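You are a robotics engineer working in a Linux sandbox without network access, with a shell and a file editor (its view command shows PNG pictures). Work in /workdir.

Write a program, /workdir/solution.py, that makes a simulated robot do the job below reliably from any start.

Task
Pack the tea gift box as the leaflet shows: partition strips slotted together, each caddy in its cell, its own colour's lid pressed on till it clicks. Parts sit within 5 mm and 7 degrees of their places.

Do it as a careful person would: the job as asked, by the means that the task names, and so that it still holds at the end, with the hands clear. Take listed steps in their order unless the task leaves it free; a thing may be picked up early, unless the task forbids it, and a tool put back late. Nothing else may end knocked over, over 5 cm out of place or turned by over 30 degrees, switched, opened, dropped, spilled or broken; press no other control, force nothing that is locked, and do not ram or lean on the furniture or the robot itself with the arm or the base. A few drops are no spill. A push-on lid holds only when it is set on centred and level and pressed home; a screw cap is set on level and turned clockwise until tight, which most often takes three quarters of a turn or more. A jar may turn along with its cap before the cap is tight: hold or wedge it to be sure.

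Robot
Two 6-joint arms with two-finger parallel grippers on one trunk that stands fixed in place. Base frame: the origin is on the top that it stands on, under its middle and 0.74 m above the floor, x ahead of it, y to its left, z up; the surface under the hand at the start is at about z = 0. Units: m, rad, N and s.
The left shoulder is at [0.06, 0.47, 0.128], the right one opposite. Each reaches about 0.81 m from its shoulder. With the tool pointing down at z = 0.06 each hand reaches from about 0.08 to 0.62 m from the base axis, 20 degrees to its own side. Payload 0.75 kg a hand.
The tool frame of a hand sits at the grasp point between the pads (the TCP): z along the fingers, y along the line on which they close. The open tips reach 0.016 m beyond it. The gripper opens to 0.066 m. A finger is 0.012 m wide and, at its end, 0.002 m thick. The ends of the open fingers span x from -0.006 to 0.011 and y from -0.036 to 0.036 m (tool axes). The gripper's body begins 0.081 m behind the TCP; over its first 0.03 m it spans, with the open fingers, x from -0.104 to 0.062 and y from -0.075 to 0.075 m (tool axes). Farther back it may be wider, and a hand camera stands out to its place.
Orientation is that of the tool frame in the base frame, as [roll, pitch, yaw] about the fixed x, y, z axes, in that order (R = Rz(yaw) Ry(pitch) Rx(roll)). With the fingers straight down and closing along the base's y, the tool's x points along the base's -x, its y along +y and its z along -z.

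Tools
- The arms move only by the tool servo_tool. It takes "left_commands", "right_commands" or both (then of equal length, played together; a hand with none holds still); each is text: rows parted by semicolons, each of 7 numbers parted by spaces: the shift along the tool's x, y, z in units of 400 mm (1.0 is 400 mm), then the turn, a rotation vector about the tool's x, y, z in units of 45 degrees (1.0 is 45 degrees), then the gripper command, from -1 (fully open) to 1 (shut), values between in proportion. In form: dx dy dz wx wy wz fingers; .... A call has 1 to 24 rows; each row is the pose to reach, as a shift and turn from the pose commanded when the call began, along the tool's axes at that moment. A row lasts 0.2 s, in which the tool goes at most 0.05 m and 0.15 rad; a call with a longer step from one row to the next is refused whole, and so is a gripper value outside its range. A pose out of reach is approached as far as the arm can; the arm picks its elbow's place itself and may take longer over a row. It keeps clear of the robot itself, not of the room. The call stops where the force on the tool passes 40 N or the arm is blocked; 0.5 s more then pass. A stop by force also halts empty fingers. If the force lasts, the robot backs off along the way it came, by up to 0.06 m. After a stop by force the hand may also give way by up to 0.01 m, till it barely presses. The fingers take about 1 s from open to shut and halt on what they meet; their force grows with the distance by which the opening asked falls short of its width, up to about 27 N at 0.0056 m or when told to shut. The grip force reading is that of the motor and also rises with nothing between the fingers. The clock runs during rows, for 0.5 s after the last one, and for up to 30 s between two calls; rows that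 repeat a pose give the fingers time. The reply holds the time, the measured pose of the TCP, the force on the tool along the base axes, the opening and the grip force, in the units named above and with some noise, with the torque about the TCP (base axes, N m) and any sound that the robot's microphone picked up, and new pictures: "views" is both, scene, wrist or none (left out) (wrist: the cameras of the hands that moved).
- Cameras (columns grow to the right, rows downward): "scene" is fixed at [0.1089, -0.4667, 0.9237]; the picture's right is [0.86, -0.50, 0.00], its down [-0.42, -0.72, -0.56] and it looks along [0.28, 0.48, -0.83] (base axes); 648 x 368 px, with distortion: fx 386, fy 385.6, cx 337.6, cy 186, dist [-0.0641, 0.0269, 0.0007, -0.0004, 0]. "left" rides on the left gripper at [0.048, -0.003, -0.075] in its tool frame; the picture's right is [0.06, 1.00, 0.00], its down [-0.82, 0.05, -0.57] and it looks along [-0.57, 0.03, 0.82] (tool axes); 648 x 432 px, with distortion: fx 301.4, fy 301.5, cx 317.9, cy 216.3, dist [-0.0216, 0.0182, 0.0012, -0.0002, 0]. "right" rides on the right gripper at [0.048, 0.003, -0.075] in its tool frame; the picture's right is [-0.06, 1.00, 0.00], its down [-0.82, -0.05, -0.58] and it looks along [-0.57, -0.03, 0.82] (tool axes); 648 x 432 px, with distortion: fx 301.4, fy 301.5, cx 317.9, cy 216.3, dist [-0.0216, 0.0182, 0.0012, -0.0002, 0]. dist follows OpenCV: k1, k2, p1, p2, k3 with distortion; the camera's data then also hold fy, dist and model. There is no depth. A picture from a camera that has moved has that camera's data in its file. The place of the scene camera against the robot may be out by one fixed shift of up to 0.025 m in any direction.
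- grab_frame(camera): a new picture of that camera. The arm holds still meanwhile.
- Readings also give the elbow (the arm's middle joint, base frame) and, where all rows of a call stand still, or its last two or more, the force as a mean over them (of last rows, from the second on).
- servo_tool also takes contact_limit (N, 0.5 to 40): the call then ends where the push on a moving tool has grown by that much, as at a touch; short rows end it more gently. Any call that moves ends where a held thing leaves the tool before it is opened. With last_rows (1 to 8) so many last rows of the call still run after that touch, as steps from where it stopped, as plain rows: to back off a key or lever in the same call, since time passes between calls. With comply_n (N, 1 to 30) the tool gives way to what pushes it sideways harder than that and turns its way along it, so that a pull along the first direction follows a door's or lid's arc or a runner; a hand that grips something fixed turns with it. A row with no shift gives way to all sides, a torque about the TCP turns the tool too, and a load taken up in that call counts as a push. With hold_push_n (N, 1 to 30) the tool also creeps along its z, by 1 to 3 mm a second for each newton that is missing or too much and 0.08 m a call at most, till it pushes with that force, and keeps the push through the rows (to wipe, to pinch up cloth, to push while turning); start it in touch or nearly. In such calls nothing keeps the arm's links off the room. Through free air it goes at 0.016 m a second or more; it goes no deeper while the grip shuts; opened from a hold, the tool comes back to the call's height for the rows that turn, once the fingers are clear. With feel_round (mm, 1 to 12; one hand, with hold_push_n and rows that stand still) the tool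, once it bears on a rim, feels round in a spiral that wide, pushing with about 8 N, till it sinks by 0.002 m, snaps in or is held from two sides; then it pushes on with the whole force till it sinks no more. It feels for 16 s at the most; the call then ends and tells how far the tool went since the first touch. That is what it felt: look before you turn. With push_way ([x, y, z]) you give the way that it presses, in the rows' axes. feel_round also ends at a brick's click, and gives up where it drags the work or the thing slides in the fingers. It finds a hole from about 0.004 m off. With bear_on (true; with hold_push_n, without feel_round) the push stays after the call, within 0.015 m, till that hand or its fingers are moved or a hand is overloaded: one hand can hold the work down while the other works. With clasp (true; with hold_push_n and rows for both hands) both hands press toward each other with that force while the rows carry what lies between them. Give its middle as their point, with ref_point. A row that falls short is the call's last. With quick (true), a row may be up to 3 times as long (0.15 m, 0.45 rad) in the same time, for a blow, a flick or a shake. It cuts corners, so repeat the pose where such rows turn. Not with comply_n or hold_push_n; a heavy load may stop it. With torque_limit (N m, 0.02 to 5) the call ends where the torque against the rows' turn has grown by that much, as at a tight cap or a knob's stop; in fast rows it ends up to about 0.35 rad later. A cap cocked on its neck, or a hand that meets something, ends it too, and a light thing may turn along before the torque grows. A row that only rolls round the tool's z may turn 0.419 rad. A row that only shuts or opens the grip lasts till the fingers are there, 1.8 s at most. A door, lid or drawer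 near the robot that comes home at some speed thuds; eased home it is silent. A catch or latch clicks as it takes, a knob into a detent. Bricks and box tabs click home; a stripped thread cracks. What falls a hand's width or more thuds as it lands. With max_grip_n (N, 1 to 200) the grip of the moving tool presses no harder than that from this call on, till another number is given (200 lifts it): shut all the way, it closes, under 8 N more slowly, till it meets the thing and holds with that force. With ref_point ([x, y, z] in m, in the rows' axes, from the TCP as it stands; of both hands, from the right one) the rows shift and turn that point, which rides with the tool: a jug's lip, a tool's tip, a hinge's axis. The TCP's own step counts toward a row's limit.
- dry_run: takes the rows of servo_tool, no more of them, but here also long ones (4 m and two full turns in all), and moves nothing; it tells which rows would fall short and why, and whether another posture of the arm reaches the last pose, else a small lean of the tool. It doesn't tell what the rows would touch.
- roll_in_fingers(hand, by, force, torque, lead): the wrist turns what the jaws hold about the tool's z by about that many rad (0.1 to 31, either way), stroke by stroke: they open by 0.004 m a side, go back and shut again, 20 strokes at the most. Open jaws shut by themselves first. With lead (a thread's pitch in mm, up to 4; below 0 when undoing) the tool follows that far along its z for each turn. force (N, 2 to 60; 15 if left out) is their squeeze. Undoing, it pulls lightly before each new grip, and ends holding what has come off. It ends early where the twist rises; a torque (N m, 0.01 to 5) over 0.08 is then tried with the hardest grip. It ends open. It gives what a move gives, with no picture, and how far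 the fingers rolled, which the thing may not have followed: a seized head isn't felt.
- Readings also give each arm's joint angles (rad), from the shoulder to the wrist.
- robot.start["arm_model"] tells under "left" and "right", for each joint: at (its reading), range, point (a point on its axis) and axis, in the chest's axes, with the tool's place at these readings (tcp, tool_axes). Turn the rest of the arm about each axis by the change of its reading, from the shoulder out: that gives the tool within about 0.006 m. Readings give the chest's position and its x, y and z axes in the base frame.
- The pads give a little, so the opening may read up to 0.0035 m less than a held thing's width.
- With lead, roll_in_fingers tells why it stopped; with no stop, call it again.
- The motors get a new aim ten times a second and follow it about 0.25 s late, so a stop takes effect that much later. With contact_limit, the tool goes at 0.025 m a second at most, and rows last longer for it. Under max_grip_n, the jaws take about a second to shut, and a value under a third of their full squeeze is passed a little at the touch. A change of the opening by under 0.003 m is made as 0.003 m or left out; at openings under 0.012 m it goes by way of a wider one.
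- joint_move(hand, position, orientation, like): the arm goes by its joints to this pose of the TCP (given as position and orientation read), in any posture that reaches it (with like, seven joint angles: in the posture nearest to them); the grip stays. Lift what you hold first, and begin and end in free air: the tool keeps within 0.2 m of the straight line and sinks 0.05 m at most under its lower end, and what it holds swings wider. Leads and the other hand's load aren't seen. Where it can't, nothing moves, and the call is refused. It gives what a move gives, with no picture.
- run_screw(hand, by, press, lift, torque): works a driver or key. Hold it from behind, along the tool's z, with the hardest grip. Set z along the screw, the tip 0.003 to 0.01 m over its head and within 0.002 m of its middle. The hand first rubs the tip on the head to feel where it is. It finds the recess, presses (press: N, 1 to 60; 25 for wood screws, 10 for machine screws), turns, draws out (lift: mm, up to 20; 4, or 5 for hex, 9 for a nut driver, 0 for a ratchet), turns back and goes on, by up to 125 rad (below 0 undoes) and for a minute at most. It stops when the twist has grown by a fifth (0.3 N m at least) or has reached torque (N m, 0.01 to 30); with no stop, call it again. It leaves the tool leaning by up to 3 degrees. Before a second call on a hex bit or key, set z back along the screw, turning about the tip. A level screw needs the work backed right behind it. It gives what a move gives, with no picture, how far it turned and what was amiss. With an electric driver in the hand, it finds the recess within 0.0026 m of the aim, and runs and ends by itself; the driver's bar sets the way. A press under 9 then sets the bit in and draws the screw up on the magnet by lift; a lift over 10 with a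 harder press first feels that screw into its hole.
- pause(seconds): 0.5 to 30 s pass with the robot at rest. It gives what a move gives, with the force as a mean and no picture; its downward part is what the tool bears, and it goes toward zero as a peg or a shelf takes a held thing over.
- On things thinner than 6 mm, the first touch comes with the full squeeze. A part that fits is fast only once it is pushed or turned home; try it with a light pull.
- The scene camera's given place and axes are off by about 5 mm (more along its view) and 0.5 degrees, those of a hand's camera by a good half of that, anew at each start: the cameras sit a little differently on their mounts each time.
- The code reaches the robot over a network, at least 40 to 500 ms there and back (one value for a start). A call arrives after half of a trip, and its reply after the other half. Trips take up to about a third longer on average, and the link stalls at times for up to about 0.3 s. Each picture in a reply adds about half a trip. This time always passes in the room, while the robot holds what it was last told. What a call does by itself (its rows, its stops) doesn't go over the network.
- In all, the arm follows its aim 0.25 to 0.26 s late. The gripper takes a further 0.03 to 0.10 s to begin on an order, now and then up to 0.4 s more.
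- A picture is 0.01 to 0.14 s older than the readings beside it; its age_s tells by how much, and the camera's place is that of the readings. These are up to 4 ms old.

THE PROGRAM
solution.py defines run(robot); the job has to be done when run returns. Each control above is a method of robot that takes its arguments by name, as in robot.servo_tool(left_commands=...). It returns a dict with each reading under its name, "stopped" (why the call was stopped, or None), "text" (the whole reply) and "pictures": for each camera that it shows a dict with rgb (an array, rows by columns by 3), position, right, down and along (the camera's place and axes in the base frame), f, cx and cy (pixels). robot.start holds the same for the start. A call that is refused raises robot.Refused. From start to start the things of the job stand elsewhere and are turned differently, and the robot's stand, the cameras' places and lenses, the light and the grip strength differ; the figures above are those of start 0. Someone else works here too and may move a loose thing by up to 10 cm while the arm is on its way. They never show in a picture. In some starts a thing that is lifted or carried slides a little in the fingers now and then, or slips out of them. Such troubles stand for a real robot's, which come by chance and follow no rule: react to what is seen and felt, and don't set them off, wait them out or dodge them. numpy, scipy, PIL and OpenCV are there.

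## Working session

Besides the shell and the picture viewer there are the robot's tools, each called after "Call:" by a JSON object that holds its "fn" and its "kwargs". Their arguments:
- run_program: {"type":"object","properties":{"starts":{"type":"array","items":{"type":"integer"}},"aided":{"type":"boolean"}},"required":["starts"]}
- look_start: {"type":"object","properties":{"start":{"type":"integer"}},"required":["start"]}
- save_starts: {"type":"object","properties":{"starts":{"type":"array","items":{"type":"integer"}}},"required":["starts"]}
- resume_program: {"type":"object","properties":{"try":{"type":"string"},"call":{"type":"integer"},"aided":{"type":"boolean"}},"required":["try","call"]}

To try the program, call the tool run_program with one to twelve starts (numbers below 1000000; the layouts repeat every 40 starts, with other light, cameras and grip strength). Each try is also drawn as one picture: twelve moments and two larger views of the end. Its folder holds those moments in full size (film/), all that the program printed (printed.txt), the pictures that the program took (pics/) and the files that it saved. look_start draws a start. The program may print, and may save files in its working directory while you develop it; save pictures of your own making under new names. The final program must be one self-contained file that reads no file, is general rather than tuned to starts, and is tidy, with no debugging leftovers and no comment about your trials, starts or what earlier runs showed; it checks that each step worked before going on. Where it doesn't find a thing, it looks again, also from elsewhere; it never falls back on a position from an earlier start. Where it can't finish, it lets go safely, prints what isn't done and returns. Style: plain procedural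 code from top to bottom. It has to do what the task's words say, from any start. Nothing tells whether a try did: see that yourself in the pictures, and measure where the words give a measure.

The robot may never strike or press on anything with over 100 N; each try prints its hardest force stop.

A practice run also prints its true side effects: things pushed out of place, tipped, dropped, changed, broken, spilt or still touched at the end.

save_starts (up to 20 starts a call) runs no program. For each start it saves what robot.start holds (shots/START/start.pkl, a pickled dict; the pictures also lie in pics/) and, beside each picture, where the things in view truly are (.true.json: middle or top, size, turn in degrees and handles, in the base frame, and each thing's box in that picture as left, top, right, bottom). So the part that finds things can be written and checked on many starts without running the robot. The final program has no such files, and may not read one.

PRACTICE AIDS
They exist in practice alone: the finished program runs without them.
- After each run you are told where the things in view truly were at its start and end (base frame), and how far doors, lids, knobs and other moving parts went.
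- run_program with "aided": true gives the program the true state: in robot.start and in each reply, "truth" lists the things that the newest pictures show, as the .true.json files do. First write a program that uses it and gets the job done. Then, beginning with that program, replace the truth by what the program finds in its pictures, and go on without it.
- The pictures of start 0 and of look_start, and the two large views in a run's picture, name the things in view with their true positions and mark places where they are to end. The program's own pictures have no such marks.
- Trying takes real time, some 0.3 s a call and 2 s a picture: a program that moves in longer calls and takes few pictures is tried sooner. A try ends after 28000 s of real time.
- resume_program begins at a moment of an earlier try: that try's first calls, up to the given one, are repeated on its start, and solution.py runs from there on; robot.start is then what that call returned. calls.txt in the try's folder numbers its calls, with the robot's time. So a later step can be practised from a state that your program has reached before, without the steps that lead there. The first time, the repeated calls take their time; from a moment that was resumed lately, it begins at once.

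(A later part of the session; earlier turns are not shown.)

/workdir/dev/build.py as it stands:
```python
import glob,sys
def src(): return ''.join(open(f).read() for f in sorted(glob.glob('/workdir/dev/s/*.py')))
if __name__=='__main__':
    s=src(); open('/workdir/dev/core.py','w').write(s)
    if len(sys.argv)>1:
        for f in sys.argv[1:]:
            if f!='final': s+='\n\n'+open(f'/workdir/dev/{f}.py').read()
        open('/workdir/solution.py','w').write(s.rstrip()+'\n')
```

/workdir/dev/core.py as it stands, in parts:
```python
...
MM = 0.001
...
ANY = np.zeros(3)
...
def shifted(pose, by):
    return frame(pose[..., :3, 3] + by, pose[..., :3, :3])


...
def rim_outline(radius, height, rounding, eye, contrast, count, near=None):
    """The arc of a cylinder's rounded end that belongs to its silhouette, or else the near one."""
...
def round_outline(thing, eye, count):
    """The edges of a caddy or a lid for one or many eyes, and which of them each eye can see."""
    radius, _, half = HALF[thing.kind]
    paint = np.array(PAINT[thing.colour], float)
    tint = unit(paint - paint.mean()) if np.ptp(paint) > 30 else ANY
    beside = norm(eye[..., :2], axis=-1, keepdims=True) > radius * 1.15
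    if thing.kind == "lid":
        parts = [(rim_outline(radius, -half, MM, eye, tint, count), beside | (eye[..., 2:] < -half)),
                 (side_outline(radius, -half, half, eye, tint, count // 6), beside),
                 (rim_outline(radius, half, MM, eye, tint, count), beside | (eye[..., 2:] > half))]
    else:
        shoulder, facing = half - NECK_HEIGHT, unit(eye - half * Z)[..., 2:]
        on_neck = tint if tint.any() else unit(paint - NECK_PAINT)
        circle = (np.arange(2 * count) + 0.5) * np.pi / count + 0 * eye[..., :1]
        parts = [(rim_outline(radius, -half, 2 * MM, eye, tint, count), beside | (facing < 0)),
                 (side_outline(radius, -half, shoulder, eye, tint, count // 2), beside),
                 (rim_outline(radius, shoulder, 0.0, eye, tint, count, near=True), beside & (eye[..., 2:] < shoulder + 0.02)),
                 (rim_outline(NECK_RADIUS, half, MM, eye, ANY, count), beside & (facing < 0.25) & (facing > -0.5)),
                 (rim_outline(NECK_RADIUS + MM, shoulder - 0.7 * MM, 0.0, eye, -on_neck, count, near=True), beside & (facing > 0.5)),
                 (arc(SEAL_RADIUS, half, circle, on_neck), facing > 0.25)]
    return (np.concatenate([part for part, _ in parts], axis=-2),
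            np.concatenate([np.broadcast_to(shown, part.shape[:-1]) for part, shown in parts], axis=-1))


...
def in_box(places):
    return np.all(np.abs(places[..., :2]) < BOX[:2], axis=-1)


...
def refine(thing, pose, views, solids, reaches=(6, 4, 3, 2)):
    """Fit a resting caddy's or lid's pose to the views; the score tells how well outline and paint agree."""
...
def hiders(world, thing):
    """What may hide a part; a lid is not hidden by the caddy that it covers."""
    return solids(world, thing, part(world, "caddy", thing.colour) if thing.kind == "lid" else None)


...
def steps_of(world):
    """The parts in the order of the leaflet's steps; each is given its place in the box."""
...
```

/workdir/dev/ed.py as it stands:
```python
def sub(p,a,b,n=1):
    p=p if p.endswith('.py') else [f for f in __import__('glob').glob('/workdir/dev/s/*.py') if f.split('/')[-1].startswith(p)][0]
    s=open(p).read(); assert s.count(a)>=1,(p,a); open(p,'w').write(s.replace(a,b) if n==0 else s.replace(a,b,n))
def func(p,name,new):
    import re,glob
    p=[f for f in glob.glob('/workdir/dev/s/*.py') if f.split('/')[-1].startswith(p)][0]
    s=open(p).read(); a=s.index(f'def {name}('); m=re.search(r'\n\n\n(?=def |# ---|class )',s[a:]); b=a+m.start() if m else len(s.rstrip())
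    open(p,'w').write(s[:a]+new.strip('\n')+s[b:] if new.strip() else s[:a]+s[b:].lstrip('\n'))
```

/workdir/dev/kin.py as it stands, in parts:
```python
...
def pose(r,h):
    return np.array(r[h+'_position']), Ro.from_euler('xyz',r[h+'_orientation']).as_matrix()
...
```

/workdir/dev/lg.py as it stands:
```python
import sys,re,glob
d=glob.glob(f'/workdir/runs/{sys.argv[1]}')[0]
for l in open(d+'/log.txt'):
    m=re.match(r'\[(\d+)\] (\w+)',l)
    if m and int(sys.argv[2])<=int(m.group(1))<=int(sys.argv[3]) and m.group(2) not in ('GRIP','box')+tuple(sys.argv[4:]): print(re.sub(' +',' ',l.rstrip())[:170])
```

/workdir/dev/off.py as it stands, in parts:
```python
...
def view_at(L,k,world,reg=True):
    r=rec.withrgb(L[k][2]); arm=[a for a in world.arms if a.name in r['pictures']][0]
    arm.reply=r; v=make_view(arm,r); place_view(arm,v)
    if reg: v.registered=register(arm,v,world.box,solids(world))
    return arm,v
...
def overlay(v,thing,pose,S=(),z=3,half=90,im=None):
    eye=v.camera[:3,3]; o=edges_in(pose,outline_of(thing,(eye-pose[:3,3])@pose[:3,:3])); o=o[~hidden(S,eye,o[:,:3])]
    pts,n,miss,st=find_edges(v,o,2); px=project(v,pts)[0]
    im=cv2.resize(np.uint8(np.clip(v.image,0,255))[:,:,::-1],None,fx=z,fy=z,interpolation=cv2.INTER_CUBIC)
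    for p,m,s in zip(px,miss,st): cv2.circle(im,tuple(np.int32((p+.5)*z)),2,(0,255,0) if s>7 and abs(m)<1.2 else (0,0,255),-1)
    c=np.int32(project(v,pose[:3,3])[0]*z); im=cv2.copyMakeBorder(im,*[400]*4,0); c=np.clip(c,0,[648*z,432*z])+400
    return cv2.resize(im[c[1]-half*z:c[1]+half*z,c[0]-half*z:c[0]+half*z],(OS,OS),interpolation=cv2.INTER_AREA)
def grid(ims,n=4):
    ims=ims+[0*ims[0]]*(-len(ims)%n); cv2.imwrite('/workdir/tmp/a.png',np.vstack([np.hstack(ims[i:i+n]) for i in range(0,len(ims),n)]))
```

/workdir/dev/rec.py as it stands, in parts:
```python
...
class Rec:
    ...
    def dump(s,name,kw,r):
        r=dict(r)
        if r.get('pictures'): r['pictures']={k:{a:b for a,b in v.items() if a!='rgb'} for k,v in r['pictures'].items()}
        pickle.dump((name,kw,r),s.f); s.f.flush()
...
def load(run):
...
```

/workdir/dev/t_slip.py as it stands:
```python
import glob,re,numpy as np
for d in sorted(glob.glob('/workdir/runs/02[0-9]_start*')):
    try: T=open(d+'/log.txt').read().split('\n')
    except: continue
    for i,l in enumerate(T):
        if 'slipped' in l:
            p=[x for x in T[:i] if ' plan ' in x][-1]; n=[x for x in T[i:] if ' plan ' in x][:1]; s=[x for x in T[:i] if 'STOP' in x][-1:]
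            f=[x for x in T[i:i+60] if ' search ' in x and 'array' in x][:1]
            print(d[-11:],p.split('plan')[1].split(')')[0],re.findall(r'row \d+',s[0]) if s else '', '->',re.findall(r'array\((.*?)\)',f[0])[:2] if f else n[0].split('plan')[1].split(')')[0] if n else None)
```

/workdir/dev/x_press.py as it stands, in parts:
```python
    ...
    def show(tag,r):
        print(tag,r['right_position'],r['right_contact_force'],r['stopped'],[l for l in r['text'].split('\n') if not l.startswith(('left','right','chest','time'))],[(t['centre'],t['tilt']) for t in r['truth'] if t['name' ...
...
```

```bash
cd /workdir/dev; python lg.py 027_start27 228 256 box | cut -c1-170; for a in "28 290 330" "29 590 625" "29 670 713" "36 370 410" "37 375 412" "38 635 661"; do set -- $a; echo == $1; python lg.py 027_start$1 $2 $3 box neck width| cut -c1-150; done
```

```text
[228] grip 42 0.833 0.833 [ 0.2 -0. -0. -0. -0. 0. ] [ 0.3 -0. 0. -0. -0.3 0. ]
[228] put True [ 0. -0.1 -0.2 -0.1 -0.1 0. ]
[232] hover 3 [-0.1 0.5 0.9 -0.1 0.1 0. ] [ 0.8 0.5 1.8 0.1 -0. 0.1]
[237] down [-0.4 0.5 -1.9 0. 0.1 0.1] -2.6 [-0.1 0.4 -3. ]
[240] sight True [ 0.1 -0. -0.2] 56 0.679 0.535 [ 0.4 0.7 0.2 0. -0. 0. ]
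[243] hover 1 [ 0.4 0.2 -0.6 -0.1 -0.1 -0.2] [ 1. 0. 0.7 -0.1 -0.2 0.1]
[244] down [-1.2 0.8 -1.1 0.3 0.3 0.2] 4.9 [ 0.2 0.6 -0.1]
[245] press 8 3 [ 0.3 2.7 -0.9 0.5 0.1 0.2]
[246] press 12 2.4 [ 1.2 4.1 -1.4 1.2 -0.3 0.1]
[247] press 16 13.3 [ 0.5 2.6 -0.6 1.2 -0.4 0.2]
[248] press 20 14.9 [ 0.5 2.2 0.4 1.6 -0.5 0.2] snap
[249] TROUBLE row 3 steps farther than a row can; nothing moved
[251] STEP 9 lid orange t 437 cpu 28.8
[251] plan lid orange right (-193,-220,27 h180 l6 r1) (27,26,94 h90 l20 r0)
[252] neck 0.65 1
[252] sight True [ 0.2 0.1 -0.2] 94 0.745 0.599 [ 0.1 -1. -0.2 0.1 0.1 0. ]
[253] sight True [ 0. -0.1 0.2] 56 0.964 0.761 [ 0.9 0.1 2.2 0.7 -2.3 0.5]
[254] sight True [-0.1 -0.1 -0.1] 56 0.964 0.761 [-0. 0. -0.2 0.1 -0.9 0. ]
== 28
[292] down [ 0.1 0.9 -0.5 0.1 0.2 0.1] 3.2 [ 2.3 -0.7 0. ]
[295] sight True [ 0.3 -0.1 -0.3] 55 0.745 0.586 [ 0.1 -0.5 0.1 -0.1 0. 0. ]
[304] hover 7 [-0.7 -0.9 0. -0.4 -0.1 0.1] [ 2.3 -1.3 3.7 0.2 -0.3 -0.1]
[308] down [-1.1 0.7 -1.9 -0. 0.1 0.3] 6.3 [-1.1 -0.1 -2.8]
[309] press 8 10.6 [-0.7 1.8 -0.6 0.2 -0. 0.3]
[310] press 12 13.3 [ 0.1 2.9 -0.4 0.7 -0.3 0.2] snap
[313] sight True [ 0.3 0.2 -0.2] 51 0.745 0.576 [-1.5 -2. 0.1 0.1 -0.1 0. ]
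[313] TROUBLE it does not sit right
[313] plan lid orange left (24,21,93 h-90 l10 r0) (26,26,93 h-105 l10 r0)
[315] sight True [ 0. 0.4 -0.2] 56 0.679 0.535 [ 0.9 3.4 0. -0. 0.1 -0. ]
[316] sight True [-0.4 0.1 -0.1] 56 0.643 0.507 [ 0.1 0.3 -0.4 0.1 0. 0. ]
[320] hover 3 [ 0.5 -0. 0.5 -0.3 -0. 0.2] [ 1.8 0.9 1. -0.2 -0. 0.3]
[322] down [-1.2 -0.5 -0.1 0. 0.2 0. ] 4.8 [ 0.1 1.3 -0.7]
[326] grip 43 0.465 0.429 [ 0.2 0. 0.3 -0. 0.1 0. ] [ 0.3 -0. 0.6 0. -0.3 -0. ]
[326] put True [-0.3 0.1 -0.2 -0.1 0. 0. ]
[328] hover 1 [ 0.7 0.2 -0.1 -0. 0.1 0.2] [ 0.7 0.6 -0.9 -0.1 0.1 -0. ]
[330] down [-0.4 -0.1 0.3 0.1 -0. 0.1] 3.9 [ 0.4 0.7 -0.5]
== 29
[590] grip 42 0.714 0.714 [ 0.3 0.1 0.1 -0. -0. 0. ] [ 0.4 0.1 0.5 -0.1 -1.1 0. ]
[590] put True [ 0.3 0. 0.4 0.2 0.1 -0. ]
[593] hover 2 [-0.3 -0.1 -0.6 0.2 -0.1 0.3] [-1. 1.1 0.3 0.1 0.2 0.1]
[596] down [ 1.4 -0.3 -0.1 -0.3 -0. -0.1] 1.7 [0.3 0.4 1.3]
[599] sight True [0.8 0.1 0.3] 53 0.396 0.287 [-3.3 4.7 -0. -0. -0. 0. ]
[602] hover 1 [-0.2 -0.4 0.9 0.2 0. -0.4] [ 0.8 0. -0.8 -0.1 0.3 -0.2]
[603] down [ 0.3 -1.3 -0.5 -0.2 -0.1 -0.1] 3.9 [ 1.1 -0.9 -1.2]
[604] press 8 9.1 [ 0.9 -0.6 -0.1 -0.3 -0.2 -0.1]
[605] press 12 5.6 [ 1.6 0.3 -0.3 -0.2 -0.1 -0.2]
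[606] press 16 7.4 [ 1.5 0.4 -0.1 -0. -0.1 -0.2]
[607] press 20 12.7 [ 1.4 0.4 0.2 0. -0.2 -0.3]
[608] press 24 15 [ 0.7 0.1 1.3 0.1 -0.3 -0.5] snap
[611] sight True [0.6 0. 0.4] 56 0.429 0.338 [ 0.2 -2.3 0. 0. 0. 0. ]
[611] TROUBLE it does not sit right
[611] plan lid blue left (-30,29,93 h-60 l10 r0) (-26,26,93 h-45 l10 r0)
[613] sight True [-0.2 0.2 -0.1] 49 0.755 0.578 [ 1. -0.6 -0.1 -0. 0. -0. ]
[614] sight True [-0. 0. 0.2] 49 0.673 0.516 [ 0.1 0.4 -0.4 0.1 0. -0. ]
[616] hover 1 [-0.5 0.3 0.5 -0.2 0. -0.2] [ 0.1 0.9 1.4 -0.1 -0.2 0.1]
[619] down [ 0.9 0.7 -0.2 0.3 -0.2 0. ] 1.7 [ 0.6 0.8 -1.2]
[623] grip 42 0.548 0.548 [ 0.2 0.1 0.4 -0. 0.1 0. ] [ 0.3 0.1 1. -0.1 -1.8 0. ]
[623] put True [ 0.5 0.2 0.3 -0.1 0. 0. ]
== 29
[670] hover 1 [ 0.2 -0.4 0.7 -0.1 0.1 0.1] [ 1.1 -0.3 1.1 0. 0.1 -0.1]
[672] down [ 0. 0.6 -0.2 0.1 0.1 -0.2] 3.8 [1.3 0.5 1.2]
[675] sight True [ 0.5 -0.2 0.4] 56 0.518 0.408 [-1.1 -3.2 0. 0. -0. 0. ]
[684] hover 7 [-0.7 0.1 -0.2 0. 0.4 0. ] [0.1 0.6 2.4 0.2 0.1 0. ]
[686] down [ 0.6 -1. -0.7 -0.4 0. 0.1] 5.6 [ 0.3 -0.7 0.7]
[687] press 8 12.5 [ 0.6 -0.9 0.2 -0.4 -0.1 0.2]
[688] press 12 18.1 [ 0.7 -0.8 0.3 -0.4 -0.1 0.2]
[689] press 16 23.2 [ 0.8 -0.5 1.1 -0.3 -0.2 0.2] snap
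[692] sight True [0.4 0. 0.3] 56 0.482 0.38 [-2.2 -0.8 0. -0. 0.1 -0. ]
[692] TROUBLE it does not sit right
[692] plan lid black right (-33,-85,94 h30 l28 r0) (-28,-81,94 h45 l28 r-0)
[693] sight True [0.1 0.1 0.2] 56 0.625 0.493 [ 1.6 2.9 0.1 0.1 -0.1 0. ]
[694] sight True [-0.2 0.5 0.3] 56 0.625 0.493 [ 0.1 0.1 -0.4 -0.1 0.1 -0. ]
[700] hover 5 [-0.4 -0.2 0. -0. 0.1 0.1] [ 0.7 2.3 4.2 0.4 -0.3 0.2]
[702] down [-0.3 -0.4 -1. -0.3 0.2 -0.1] 5.8 [-0. 1.2 1.9]
[706] grip 43 0.558 0.535 [ 0.1 -0. 0.2 0. 0. -0. ] [ 0.2 -0. 0.6 0. -1.2 -0. ]
[706] put True [-0.3 0.2 -0. 0.1 0.1 0.1]
[708] hover 1 [ 0. -0.3 1. 0.1 -0.1 -0.1] [ 0.8 1.1 3. 0.2 -0.1 0.1]
[710] down [-0.3 0.5 -0.2 0.2 0. 0.1] 3.9 [0.2 1.3 3. ]
[713] sight True [ 0.1 -0.3 -0. ] 56 0.732 0.577 [ 0.3 -0.2 0.1 0. -0. -0. ]
[713] DONE t 1.29e+03 cpu 60.3
== 36
[370] grip 40 0.775 0.775 [-0.5 -0.1 -0.3 0.1 -0.4 -0. ] [-0.6 -0.1 0. 0.1 -1.6 -0. ]
[370] put True [ 0.1 0.1 0.2 0. -0. -0. ]
[373] hover 2 [ 0.5 0.4 0.7 0.1 -0.1 -0.4] [ 2.4 0.4 0.8 0.2 -0.3 -0.2]
[380] down [-0.3 0.2 -0.9 0. -0. -0.2] 7.3 [ 0.5 -1.9 -6.9]
[383] sight True [-0.4 0. 0.2] 56 0.661 0.521 [-1.7 -1.1 0.2 0. -0. 0. ]
[387] hover 2 [-0.2 0.5 -0. 0.1 0.1 -0.1] [ 1. -1.7 -1.6 0.1 -0. -0.1]
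[390] down [-0.7 0.7 -1.2 -0.3 0.1 0. ] 5.9 [-1.1 -0.9 -4.7]
[391] press 8 16.2 [ 0.1 1.3 -0.5 0. 0. 0.1]
[392] press 12 16.9 [ 1.3 1.9 -0.1 0.3 -0.2 -0.1] snap
[395] sight True [ 0.1 0.4 -0. ] 56 0.679 0.535 [-1.3 -0.1 -0. -0. -0. -0. ]
[395] TROUBLE it does not sit right
[395] plan lid green right (23,-80,92 h90 l0 r-0) (29,-77,92 h60 l0 r-0)
[396] sight True [ 0.2 0.3 -0.2] 56 0.679 0.535 [ 1.6 0.8 0. -0. -0. -0. ]
[397] sight True [-0. 0.5 -0.2] 56 0.714 0.563 [ 0.1 -0.2 -0.2 -0. 0.1 -0. ]
[399] hover 1 [ 0.1 0.6 0.7 -0.2 -0.1 0.1] [ 0.5 0.1 -1.7 -0.3 -0. -0.1]
[401] down [-0.9 -0.4 -1.1 0.1 -0.2 -0.3] 4.9 [-1.1 0.9 -2.9]
[405] grip 46 0.435 0.457 [-0.2 0.1 0.2 -0. 0. 0. ] [-0.5 -0.1 1. 0. -0.1 -0. ]
[405] put True [ 0.2 0.3 0.3 0.1 -0. -0. ]
[410] hover 4 [ 0.6 -0.2 -0.2 -0.1 0. -0. ] [ 1.3 -0.3 -1.2 -0.1 0.1 0.2]
== 37
[377] grip 42 0.857 0.86 [ 0.9 -0. 0.2 0. 0. -0. ] [ 1. -0. 0.1 -0. 0.2 0. ]
[377] put True [-0.1 -0. 0. 0. 0. 0. ]
[380] hover 2 [ 0.4 -0.4 1.6 -0.2 -0.2 -0.3] [ 0.9 -1.8 1.4 0. -0.1 0. ]
[383] down [-0. 1.2 -0. -0.2 0.1 -0.1] 6.7 [ 0.4 -0. -1. ]
[386] sight True [-0.3 0. -0.1] 56 0.643 0.507 [-0.7 -0.8 0. -0. -0. 0. ]
[389] hover 1 [ 0.1 0.7 2.1 0.3 -0.1 0.2] [ 1. 0.3 1.3 0. -0. 0. ]
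[393] down [-0.5 -0.9 -1.2 -0.1 0.3 -0.4] 5.5 [ 0.1 -2.1 -2.3]
[394] press 8 15.1 [-0.3 -0.3 -0.7 0.1 0.2 -0. ]
[395] press 12 17.5 [ 0.8 0.2 0.2 0.4 0. -0. ] snap
[398] sight True [-0.2 0.2 -0. ] 56 0.661 0.521 [-1. -1.4 -0.1 0. 0.1 -0. ]
[398] TROUBLE it does not sit right
[398] plan lid yellow right (21,-27,92 h105 l0 r0) (28,-24,92 h45 l0 r-0)
[399] sight True [0.6 0.2 0. ] 56 0.679 0.535 [ 1.7 1. 0.1 0. -0.1 -0. ]
[400] sight True [ 0.3 0.3 -0.4] 56 0.714 0.563 [ 0.1 -0.5 -0.1 -0. 0.1 -0. ]
[404] hover 3 [-0.3 -0.2 0.4 0.1 -0.3 -0.1] [ 2. -0.7 -0.2 -0.1 -0.1 -0.2]
[407] down [-0.5 0. -0.9 -0.2 -0.2 0.1] 5.1 [-0. 0.5 -0.3]
[411] grip 45 0.578 0.556 [ 0.2 -0.1 0.4 0. 0.1 -0. ] [ 0.1 -0.1 0.8 0. 0.1 -0. ]
[411] put True [ 0.1 0. -0.2 -0. 0. -0. ]
== 38
[636] hover 5 [-0.4 0.2 -0.4 -0. -0.1 0.1] [-0.1 1. 1.8 -0.1 0. 0. ]
[638] down [ 0.6 0.2 -1.1 0. 0.2 -0.1] 5.5 [-0. 1.3 0. ]
[642] grip 43 0.767 0.814 [ 0.2 -0. 0.3 -0. 0.1 0. ] [ 0.4 0. 0.5 -0. -1.3 -0. ]
[642] put True [ 0. -0.1 0.3 -0. 0. -0. ]
[644] hover 1 [ 0.6 0.2 2. 0. -0.3 0.2] [ 0.2 0.7 2. 0.1 -0.1 0.1]
[646] down [ 0.6 -0.7 -0.3 -0.3 0.1 -0.3] 4.8 [ 0.3 -0.3 0.1]
[649] sight True [-0. 0.2 -0.1] 56 0.429 0.338 [-1.9 -3.4 -0. 0. 0. -0. ]
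[652] hover 1 [ 0.4 -0. 0.5 0.1 -0.2 -0. ] [ 0.9 -0. 0.9 0. -0. -0.1]
[654] down [-0.1 0.2 -0.5 -0.1 0. 0.2] 4.7 [ 0.6 -0.1 -0.4]
[655] press 8 10.7 [-0.2 0.4 0.5 0. -0. 0.4]
[656] press 12 16.9 [-0.3 0.2 0.8 0. -0. 0.4]
[657] press 16 21.7 [-0.4 0.4 1.7 0.1 -0.1 0.4] snap
[660] sight True [-0.1 -0. 0. ] 56 0.339 0.268 [-0.3 -0.6 -0. 0. 0. -0. ]
[660] TROUBLE it does not sit right
[660] plan lid black right (-31,-83,94 h-46 l20 r0) (-29,-78,94 h44 l20 r-0)
[661] sight True [0.1 0.3 0.1] 55 0.673 0.529 [ 2.3 6.7 0.1 -0.1 -0. -0. ]
[661] TROUBLE something has been moved
[661] DONE t 1.29e+03 cpu 66.2
```

```bash
cd /workdir/dev; python t_slip.py | cut -c1-200; ls /workdir/runs | sed 's/_start.*//' | uniq -c | tr '\n' ' '; python - <<'E'
import rec,numpy as np,glob,re
for d in sorted(glob.glob('/workdir/runs/02[0-9]_start*')):
    try: T=open(d+'/log.txt').read().split('\n'); L=rec.load(d)
    except Exception as e: continue
    step=None; out=[]; first=True
    for l in T:
        m=re.match(r'\[(\d+)\] (\w+) ?(.*)',l)
        if not m: continue
        k,w=int(m[1]),m[2]
        if w=='STEP': step=int(m[3].split()[0]); first=True
        if step is not None and step<4:
            if w=='put' and first and k<len(L):
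                first=False
                S=[t for t in (L[k][2].get('truth') or []) if 'strip' in t['name'] and t['centre'][2]>.055]
                out.append(f"{S[0]['tilt']}" if S else '?')
            if w=='JAM': out.append('J%.0f'%float(m[3]))
    if any(o not in ('0','1','?') for o in out): print(d[-11:],' '.join(out))
E
```

```text
/020_start0  caddy green right True (-100,101,76 h60 l10 r0 ['row 7'] -> ['[-145.9,   83. ,   30.8]', '[-1. , -0.3, -0. ]']
022_start14  caddy orange left True (-119,202,75 h-60 l10 r0 ['row 5'] -> ['[-123.7,  201. ,   42.8]', '[-0.,  0.,  1.]']
/022_start6  caddy blue right True (-22,153,76 h60 l28 r-0 ['row 9'] -> ['[-63.5, 204.1,  30.6]', '[-0.6,  0.8,  0. ]']
/022_start9  caddy purple left False (-100,378,35 h90 l-40 r-0 ['row 6'] -> ['[-89.2, 354.7,  30.8]', '[-0.,  1.,  0.]']
024_start12  caddy white left (53,198,75 h-30 l-0 r0 ['row 7'] -> ['[ 35.7, 165. ,  30.6]', '[-0.1, -1. ,  0. ]']
024_start12  caddy purple left (-158,337,76 h-30 l10 r0 ['row 8'] -> ['[-178.6,  162.4,   29.8]', '[-0.7, -0.7,  0. ]']
/024_start4  caddy white left (53,198,75 h-30 l-0 r0 ['row 11'] -> ['[-90.3,  55.3,  31.1]', '[-0.5,  0.8, -0. ]']
/024_start4  caddy white left (-97,90,75 h-0 l-0 r-0 ['row 6'] -> ['[-103.5,   82.7,   42.9]', '[-0.,  0.,  1.]']
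/025_start4  caddy white left (-87,363,36 h45 l-40 r0 ['row 6'] -> ['[-104.7,  359. ,   30.1]', '[0.7, 0.7, 0. ]']
026_start17  caddy red left (-54,281,75 h-15 l0 r0 ['row 6'] -> ['[-28.5, 273.5,  30.9]', '[0.1, 1. , 0. ]']
026_start17  caddy green right (-150,100,76 h60 l20 r-0 ['row 7'] -> None
026_start20  caddy yellow left (24,355,77 h-30 l20 r0 ['row 6'] -> ['[ 80. , 447.9,  23.2]', '[-0.4,  0.9,  0. ]']
026_start20  caddy black right (-100,100,76 h75 l20 r0 ['row 9'] -> ['[-156.8,  113.7,   30.2]', '[-1. ,  0.2,  0. ]']
026_start25  caddy yellow right (-99,102,76 h60 l10 r-0 ['row 9'] -> ['[-156.6,  110.2,   30.8]', '[-1. ,  0.2,  0. ]']
026_start25  caddy black left (-153,256,75 h-60 l-0 r-0 ['row 6'] -> ['[-161. ,  261.9,   42.9]', '[ 0., -0.,  1.]']
027_start27  caddy black right (-100,100,76 h75 l20 r0 ['row 6'] -> ['[-149.3,   93.7,   30.5]', '[-1. , -0.1,  0. ]']
027_start33  caddy orange left (-221,207,68 h-60 l20 r-0 ['row 6'] ->  caddy orange left (-226,205,68 h-120 l20 r-0
      1 002       1 004       1 005       1 006       1 007       1 008       3 009       2 010       2 011       8 012       1 013       1 014       1 015       1 016       3 017       1 018       1 019       6 020       1 021       8 022       1 023      12 024       3 025      12 026      12 027 /020_start0 0 1 3 0
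022_start14 1 1 0 5
/024_start4 0 8 J28 0 2
026_start14 1 0 0 4
026_start17 1 0 4 1
026_start24 0 1 1 1 J18
027_start17 6 J22 J22 J22 J22 J22 J22 1 0 4
027_start32 0 1 0 2
027_start33 0 2 0 1 J18
027_start35 0 1 0 1 J20
```

```bash
cd /workdir/dev; cat rec.py; grep -n "^24[6-9]\|^25[0-2]" /workdir/runs/027_start27/calls.txt | cut -c1-400; python - <<'E'
import rec,numpy as np
L=rec.load('/workdir/runs/027_start27')
for k in range(247,252): print(k,L[k][0],L[k][1],{a:b for a,b in L[k][2].items() if 'joint' in a or a=='stopped'})
E
```

```text
import pickle,traceback
class Rec:
    def __init__(s,robot):
        s.r=robot; s.Refused=robot.Refused; s.start=robot.start; s.f=open('rec.pkl','wb'); s.n=0; s.dump('start',{},robot.start)
    def dump(s,name,kw,r):
        r=dict(r)
        if r.get('pictures'): r['pictures']={k:{a:b for a,b in v.items() if a!='rgb'} for k,v in r['pictures'].items()}
        pickle.dump((name,kw,r),s.f); s.f.flush()
    def __getattr__(s,name):
        def f(**kw):
            r=getattr(s.r,name)(**kw); s.n+=1; s.dump(name,kw,r); return r
        return f
def load(run):
    import glob,cv2,json,numpy as np
    d=glob.glob(f'/workdir/runs/{run}*')[0] if '/' not in run else run
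    f=open(d+'/rec.pkl','rb'); L=[]
    while True:
        try: L.append(pickle.load(f))
        except Exception: break
    files={c:sorted(glob.glob(d+f'/pics/*_{c}.png')) for c in ('left','right','scene')}
    for k,(n,kw,r) in enumerate(L):
        for c,p in (r.get('pictures') or {}).items():
            if files[c]: p['file']=files[c].pop(0)
    return L
def withrgb(r):
    import cv2
    r=dict(r)
    if r.get('pictures'): r['pictures']={c:{**p,'rgb':cv2.imread(p['file'])[:,:,::-1].copy()} for c,p in r['pictures'].items() if 'file' in p}
    return r
246:246 430.3 s servo_tool
247:247 431.4 s servo_tool
248:248 432.4 s servo_tool
249:249 433.9 s servo_tool
250:250 435.2 s servo_tool
251:251 436.8 s servo_tool
252:252 438.8 s servo_tool
247 servo_tool {'right_commands': '0.001742 0.001940 0.010921 0.000552 0.014833 0.001282 0.575758;0.008635 0.002560 0.020398 0.000675 0.029886 0.000629 0.575758', 'views': 'none'} {'stopped': None, 'left_joint angles': [0.677, -0.428, 0.0, 2.028, -0.058, 1.571, 0.002], 'right_joint angles': [1.08, 0.927, 0.0, 0.534, -0.077, 1.347, 0.049], "right joints allow a turn about the tool's z of": [2.967, -2.967]}
248 servo_tool {'right_commands': '0.003624 0.001728 0.010332 0.000427 0.014904 0.000607 0.575758;0.010397 0.002337 0.019834 0.000580 0.029956 -0.000054 0.575758', 'views': 'none'} {'stopped': None, 'left_joint angles': [0.677, -0.428, 0.0, 2.028, -0.058, 1.571, 0.002], 'right_joint angles': [1.082, 0.944, 0.0, 0.504, -0.079, 1.368, 0.051], "right joints allow a turn about the tool's z of": [2.967, -2.967]}
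249 servo_tool {'right_commands': '-0.010646 0.003186 -0.007092 -0.004033 -0.022666 -0.003942 0.575758;-0.026728 0.001623 -0.031676 -0.004388 -0.060299 -0.002286 0.575758;-0.042375 0.000014 -0.056726 -0.004723 -0.097930 -0.000620 0.575758;-0.057574 -0.001640 -0.082235 -0.005039 -0.135561 0.001055 0.575758', 'views': 'none'} {'stopped': None, 'left_joint angles': [0.675, -0.428, 0.0, 2.028, -0.058, 1.571, 0.002], 'right_joint angles': [1.08, 0.951, 0.0, 0.487, -0.077, 1.342, 0.051], "right joints allow a turn about the tool's z of": [2.967, -2.967]}
250 servo_tool {'right_commands': '0.006676 -0.002715 0.017330 0.004951 0.014808 0.003882 0.342424;0.006676 -0.002715 0.017330 0.004951 0.014808 0.003882 0.342424;0.006676 -0.002715 0.017330 0.004951 0.014808 0.003882 0.342424', 'views': 'none'} {'stopped': None, 'left_joint angles': [0.675, -0.428, 0.0, 2.028, -0.058, 1.571, 0.002], 'right_joint angles': [1.08, 0.955, 0.0, 0.485, -0.077, 1.347, 0.051], "right joints allow a turn about the tool's z of": [2.967, -2.967]}
251 servo_tool {'right_commands': '-0.006162 -0.001464 -0.017899 0.000813 0.000234 0.004117 0.342424;-0.012047 -0.002925 -0.035744 0.001611 0.000588 0.009410 0.342424;-0.011609 -0.004561 -0.053350 0.002392 0.001963 0.024465 0.342424;-0.011609 -0.004561 -0.053350 0.002392 0.001963 0.024465 0.342424', 'views': 'none'} {'stopped': None, 'left_joint angles': [0.675, -0.428, 0.0, 2.028, -0.058, 1.571, 0.002], 'right_joint angles': [1.08, 0.991, 0.0, 0.372, -0.082, 1.443, 0.063], "right joints allow a turn about the tool's z of": [2.967, -2.967]}
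```

```bash
cd /workdir/dev; cat > t_lid.py <<'E'
from off import *
ims=[]
for s,step,ks in ((28,9,(313,)),(29,17,(599,611)),(29,19,(675,692)),(36,11,(395,)),(37,10,(398,)),(38,19,(660,))):
    d=f'/workdir/runs/027_start{s}'; L=rec.load(d)
    w,_=pickle.load(open(d+f'/w{step+1:02d}.pkl','rb')); t=steps_of(w)[step]
    o=np.array([x for x in L[0][2]['truth'] if 'long' in x['name']][0]['centre'])-[0.097,0,0.031]
    for k in ks:
        arm,v=view_at(L,k,w)
        tt=[x for x in L[k][2]['truth'] if x['name']==f'{t.colour} caddy lid']
        f=refine(t,t.pose,[v],hiders(w,t),(14,9,6,4,3,2)); print(s,k,t.colour,round(f.share,2),f.pose[:3,3]/MM,(np.array(tt[0]['centre'])-o)/MM if tt else None)
        ims.append(overlay(v,t,f.pose,hiders(w,t),half=70))
grid(ims)
E
python t_lid.py
```

```text
28 313 orange 0.73 [24.53 22.96 79.52] [25. 25. 78.]
29 599 blue 0.4 [-30.79  32.54  79.37] None
29 611 blue 0.39 [-30.58  30.29  79.4 ] None
29 675 black 0.48 [-29.43 -81.07  79.55] None
29 692 black 0.68 [-29.79 -80.94  79.71] None
36 395 green 0.66 [ 22.71 -83.87  79.5 ] [ 24. -83.  78.]
37 398 yellow 0.66 [ 21.23 -30.41  79.45] [ 23. -29.  78.]
38 660 black 0.77 [-28.36 -77.75  79.57] None
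```

View /workdir/tmp/a.png

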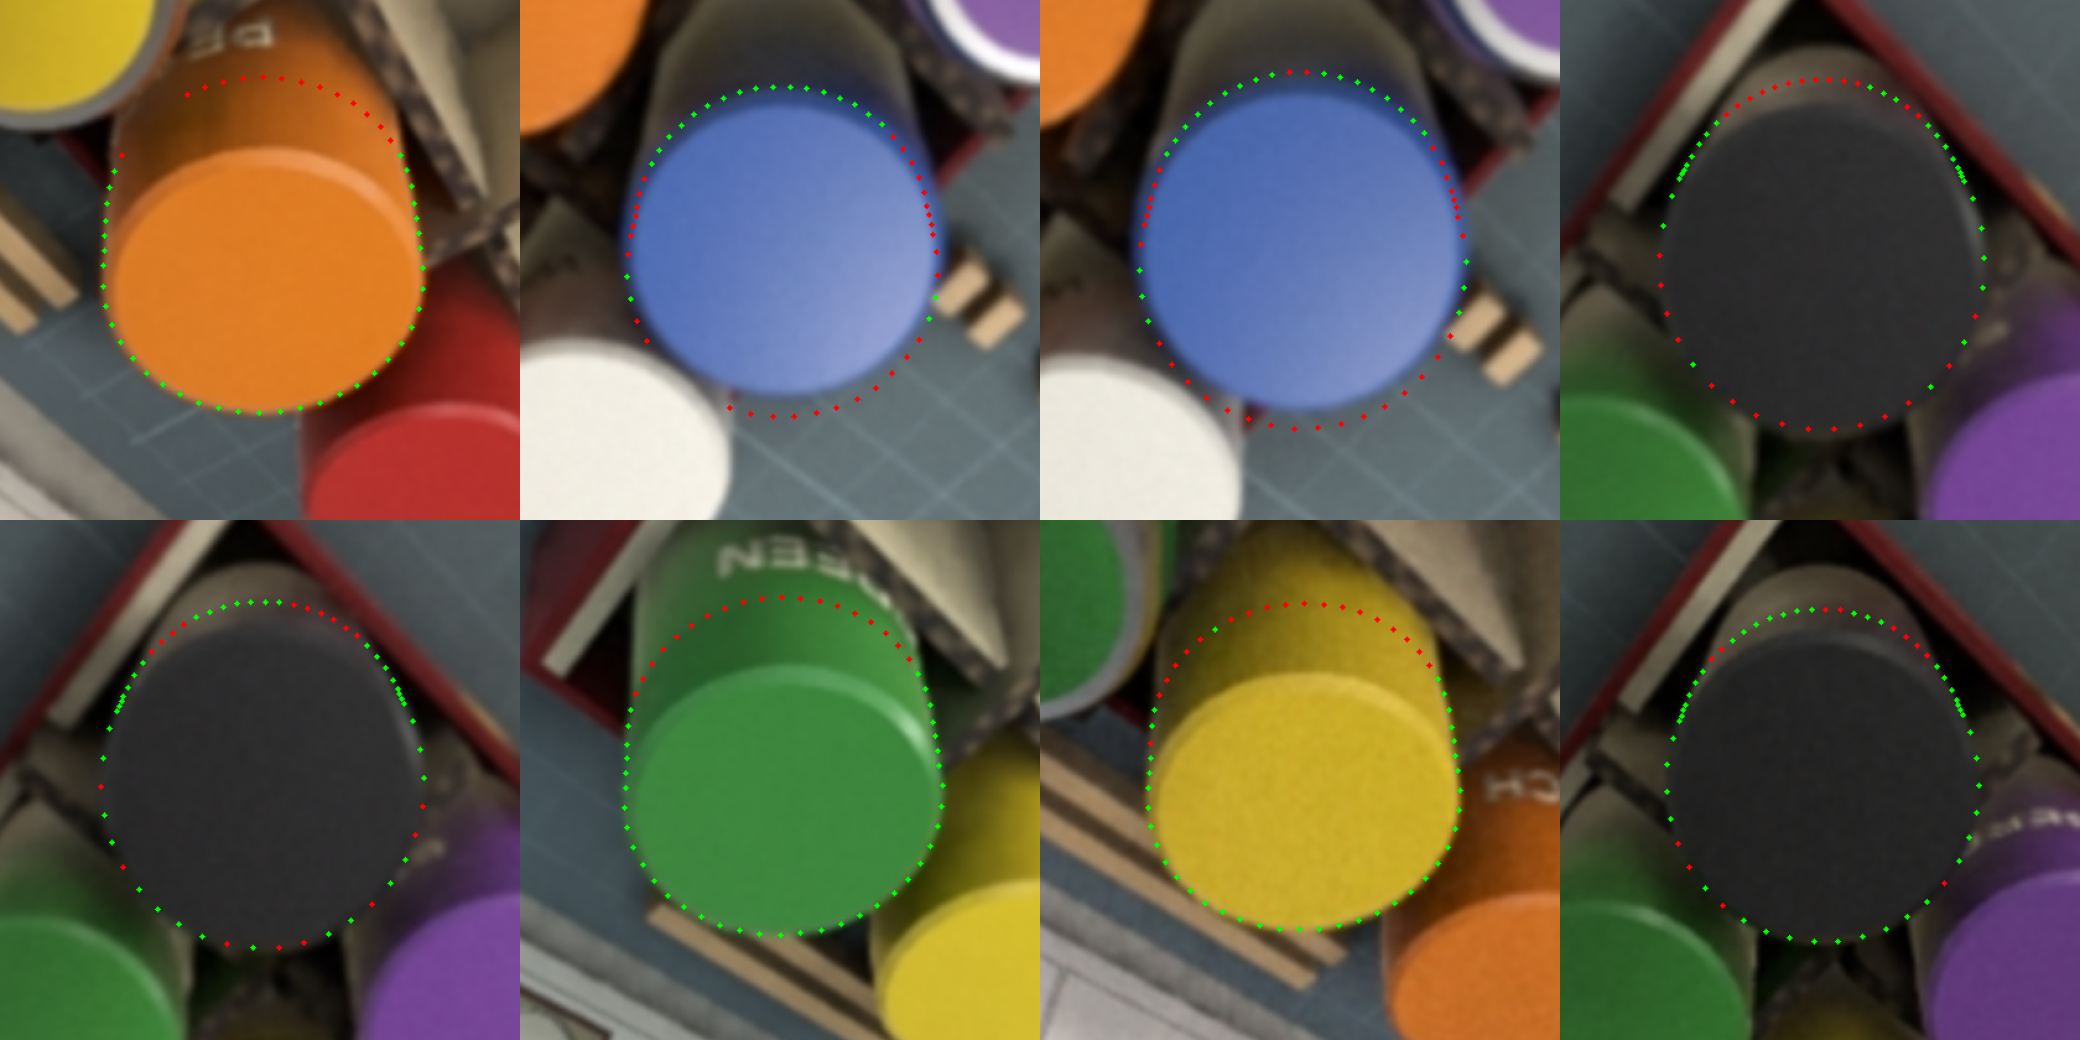

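```bash
cd /workdir/dev; cp core.py core_old.py; cat > t_lid2.py <<'E'
# collect single views of lids with truth
from off import *
import re
C=[]
for d in sorted(glob.glob('/workdir/runs/027_start*'))[int(sys.argv[1])::2]:
    L=rec.load(d); log=open(d+'/log.txt').read().split('\n')
    T=L[0][2]['truth']; o=np.array([t for t in T if 'long' in t['name']][0]['centre'])-[0.097,0,0.031]
    for l in log:
        m=re.match(r'\[(\d+)\] (\w+) ?(.*)',l)
        if not m: continue
        k,word,rest=int(m[1]),m[2],m[3]
        if word=='STEP':
            n=int(rest.split()[0]); w,_=pickle.load(open(d+f'/w{n:02d}.pkl','rb')); t=steps_of(w)[n]; grip=False; neck=False; clicked=False
            w2,_=pickle.load(open(d+f'/w{n+1:02d}.pkl','rb')); t2=steps_of(w2)[n]
        if word=='GRIP': grip=True
        if word=='neck': neck=k
        if word=='press' and 'snap' in rest: clicked=True
        if word=='sight' and t.kind=='lid' and neck!=k and 'file' in list(L[k][2]['pictures'].values())[0]:
            W,th=(w2,t2) if grip else (w,t)
            if th.pose is None: continue
            tt=[x for x in L[k][2]['truth'] if x['name']==f'{t.colour} caddy lid']
            if not tt and grip:
                tt=[dict(x,centre=x['centre'][:2]+[.0784 if clicked else .0805]) for x in L[k][2]['truth'] if x['name']=='tea caddy' and norm(np.array(x['centre'][:2])-o[:2]-th.pose[:2,3])<.012]
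            if not tt: continue
            tr=np.array(tt[0]['centre'])-o
            if norm(tr-th.pose[:3,3])>.012: continue
            arm,v=view_at(L,k,W); v.image=np.float16(v.image)
            C.append((d[-7:],k,v,Record(**vars(th)),hiders(W,th),tr,tt[0].get('tilt',0),grip,clicked))
pickle.dump(C,open(f'/workdir/tmp/lids{sys.argv[1]}.pkl','wb')); print(len(C))
E
(python t_lid2.py 0 & python t_lid2.py 1; wait)
cat > t_lid3.py <<'E'
from off import *
import core_old; core_old.note=lambda *a:None
R={}; rng=np.random.default_rng(0)
for i in (0,1):
  for s,k,v,t,H,tr,tilt,grip,clicked in pickle.load(open(f'/workdir/tmp/lids{i}.pkl','rb')):
    v.image=np.float32(v.image); e=[]; off=np.r_[rng.normal(size=2)*1.5*MM,0]
    for mod in (core_old,core):
        p=shifted(t.pose,off)
        if grip: p[:2,3]=(tr+off)[:2]; p[2,3]=.0794 if mod is core_old or not clicked else .0784
        f=mod.refine(t,p,[v],H,(14,9,6,4,3,2)); e+=[norm((f.pose[:3,3]-tr)[:2])/MM,abs(np.degrees(np.arccos(min(1,f.pose[2,2])))-tilt),f.score]
    R.setdefault((grip,clicked,t.colour if t.colour in('black','white','blue') else 'other'),[]).append(e+[tr[2]/MM])
    if e[3]>2.5: print(s,k,t.colour,grip,clicked,tilt,np.array(e))
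for c in sorted(R): print(c,len(R[c]),np.mean(R[c],0),np.max(R[c],0)[[0,3]])
E
python - <<'E'
from ed import *
sub('60','''                 (rim_outline(radius, half, MM, eye, tint, count), beside | (eye[..., 2:] > half))]''','''                 (rim_outline(radius, half, MM, eye, tint, count), beside | (eye[..., 2:] > half)),
                 (rim_outline(radius - 0.3 * MM, half - MM, 0.0, eye, ANY, count, near=True), beside & (eye[..., 2:] > half))]''')
E
python build.py; python t_lid3.py
```

```text
137
141
start37 731 black True True 0 [2.85 0.02 0.44 6.24 0.02 0.45]
start27 354 green True True 0 [0.65 0.11 0.56 6.06 0.01 0.21]
start29 675 black True False 0 [3.37 0.05 0.41 4.21 0.12 0.36]
start36 326 yellow False False 17 [0.99 0.09 0.77 2.64 6.07 0.25]
(False, False, 'other') 96 [ 0.73  0.14  0.76  0.82  0.8   0.77 15.02] [3.37 2.64]
(False, False, 'white') 4 [ 0.96  0.25  0.77  1.03  0.43  0.81 15.  ] [1.23 1.3 ]
(True, False, 'black') 12 [ 1.26  0.03  0.52  1.39  0.11  0.53 80.5 ] [3.37 4.21]
(True, False, 'blue') 12 [ 1.41  0.04  0.49  0.92  0.28  0.57 80.5 ] [4.5  1.88]
(True, False, 'other') 60 [ 0.65  0.04  0.54  0.99  0.23  0.61 79.3 ] [1.45 1.79]
(True, False, 'white') 12 [ 0.9   0.04  0.58  1.37  0.25  0.65 80.5 ] [1.3  1.87]
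(True, True, 'black') 12 [ 2.19  0.04  0.51  1.46  0.15  0.55 78.4 ] [8.81 6.24]
(True, True, 'blue') 12 [ 1.65  0.03  0.5   1.13  0.23  0.58 78.4 ] [2.97 1.63]
(True, True, 'other') 52 [ 1.08  0.04  0.56  1.08  0.2   0.61 78.08] [2.5  6.06]
(True, True, 'white') 6 [ 1.4   0.03  0.57  1.21  0.2   0.63 78.4 ] [1.84 1.53]
```

```bash
cd /workdir/dev; python - <<'E'
from ed import *
sub('60','''                 (rim_outline(radius, half, MM, eye, tint, count), beside | (eye[..., 2:] > half)),
                 (rim_outline(radius - 0.3 * MM, half - MM, 0.0, eye, ANY, count, near=True), beside & (eye[..., 2:] > half))]''','''                 (rim_outline(radius, half, MM, eye, tint, count), beside | (eye[..., 2:] > half))]
        # On its caddy, a lid's lower rim does not show.
        parts = parts[int(thing.pose is not None and in_box(thing.pose[:3, 3])):]''')
E
python build.py; python t_lid3.py
```

```text
start37 336 orange False False 0 [3.37 0.02 0.3  3.37 0.02 0.3 ]
(False, False, 'other') 96 [ 0.73  0.14  0.76  0.73  0.14  0.76 15.02] [3.37 3.37]
(False, False, 'white') 4 [ 0.96  0.25  0.77  0.96  0.25  0.77 15.  ] [1.23 1.23]
(True, False, 'black') 12 [ 1.26  0.03  0.52  0.49  0.03  0.56 80.5 ] [3.37 0.94]
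(True, False, 'blue') 12 [ 1.41  0.04  0.49  0.6   0.02  0.65 80.5 ] [4.5  1.45]
(True, False, 'other') 60 [ 0.65  0.04  0.54  0.61  0.02  0.67 79.3 ] [1.45 1.33]
(True, False, 'white') 12 [ 0.9   0.04  0.58  0.87  0.02  0.68 80.5 ] [1.3  1.26]
(True, True, 'black') 12 [ 2.19  0.04  0.51  0.56  0.03  0.54 78.4 ] [8.81 1.46]
(True, True, 'blue') 12 [ 1.65  0.03  0.5   0.75  0.03  0.66 78.4 ] [2.97 1.43]
(True, True, 'other') 52 [ 1.08  0.04  0.56  0.67  0.03  0.67 78.08] [2.5  1.57]
(True, True, 'white') 6 [ 1.4   0.03  0.57  0.85  0.02  0.67 78.4 ] [1.84 1.01]
```

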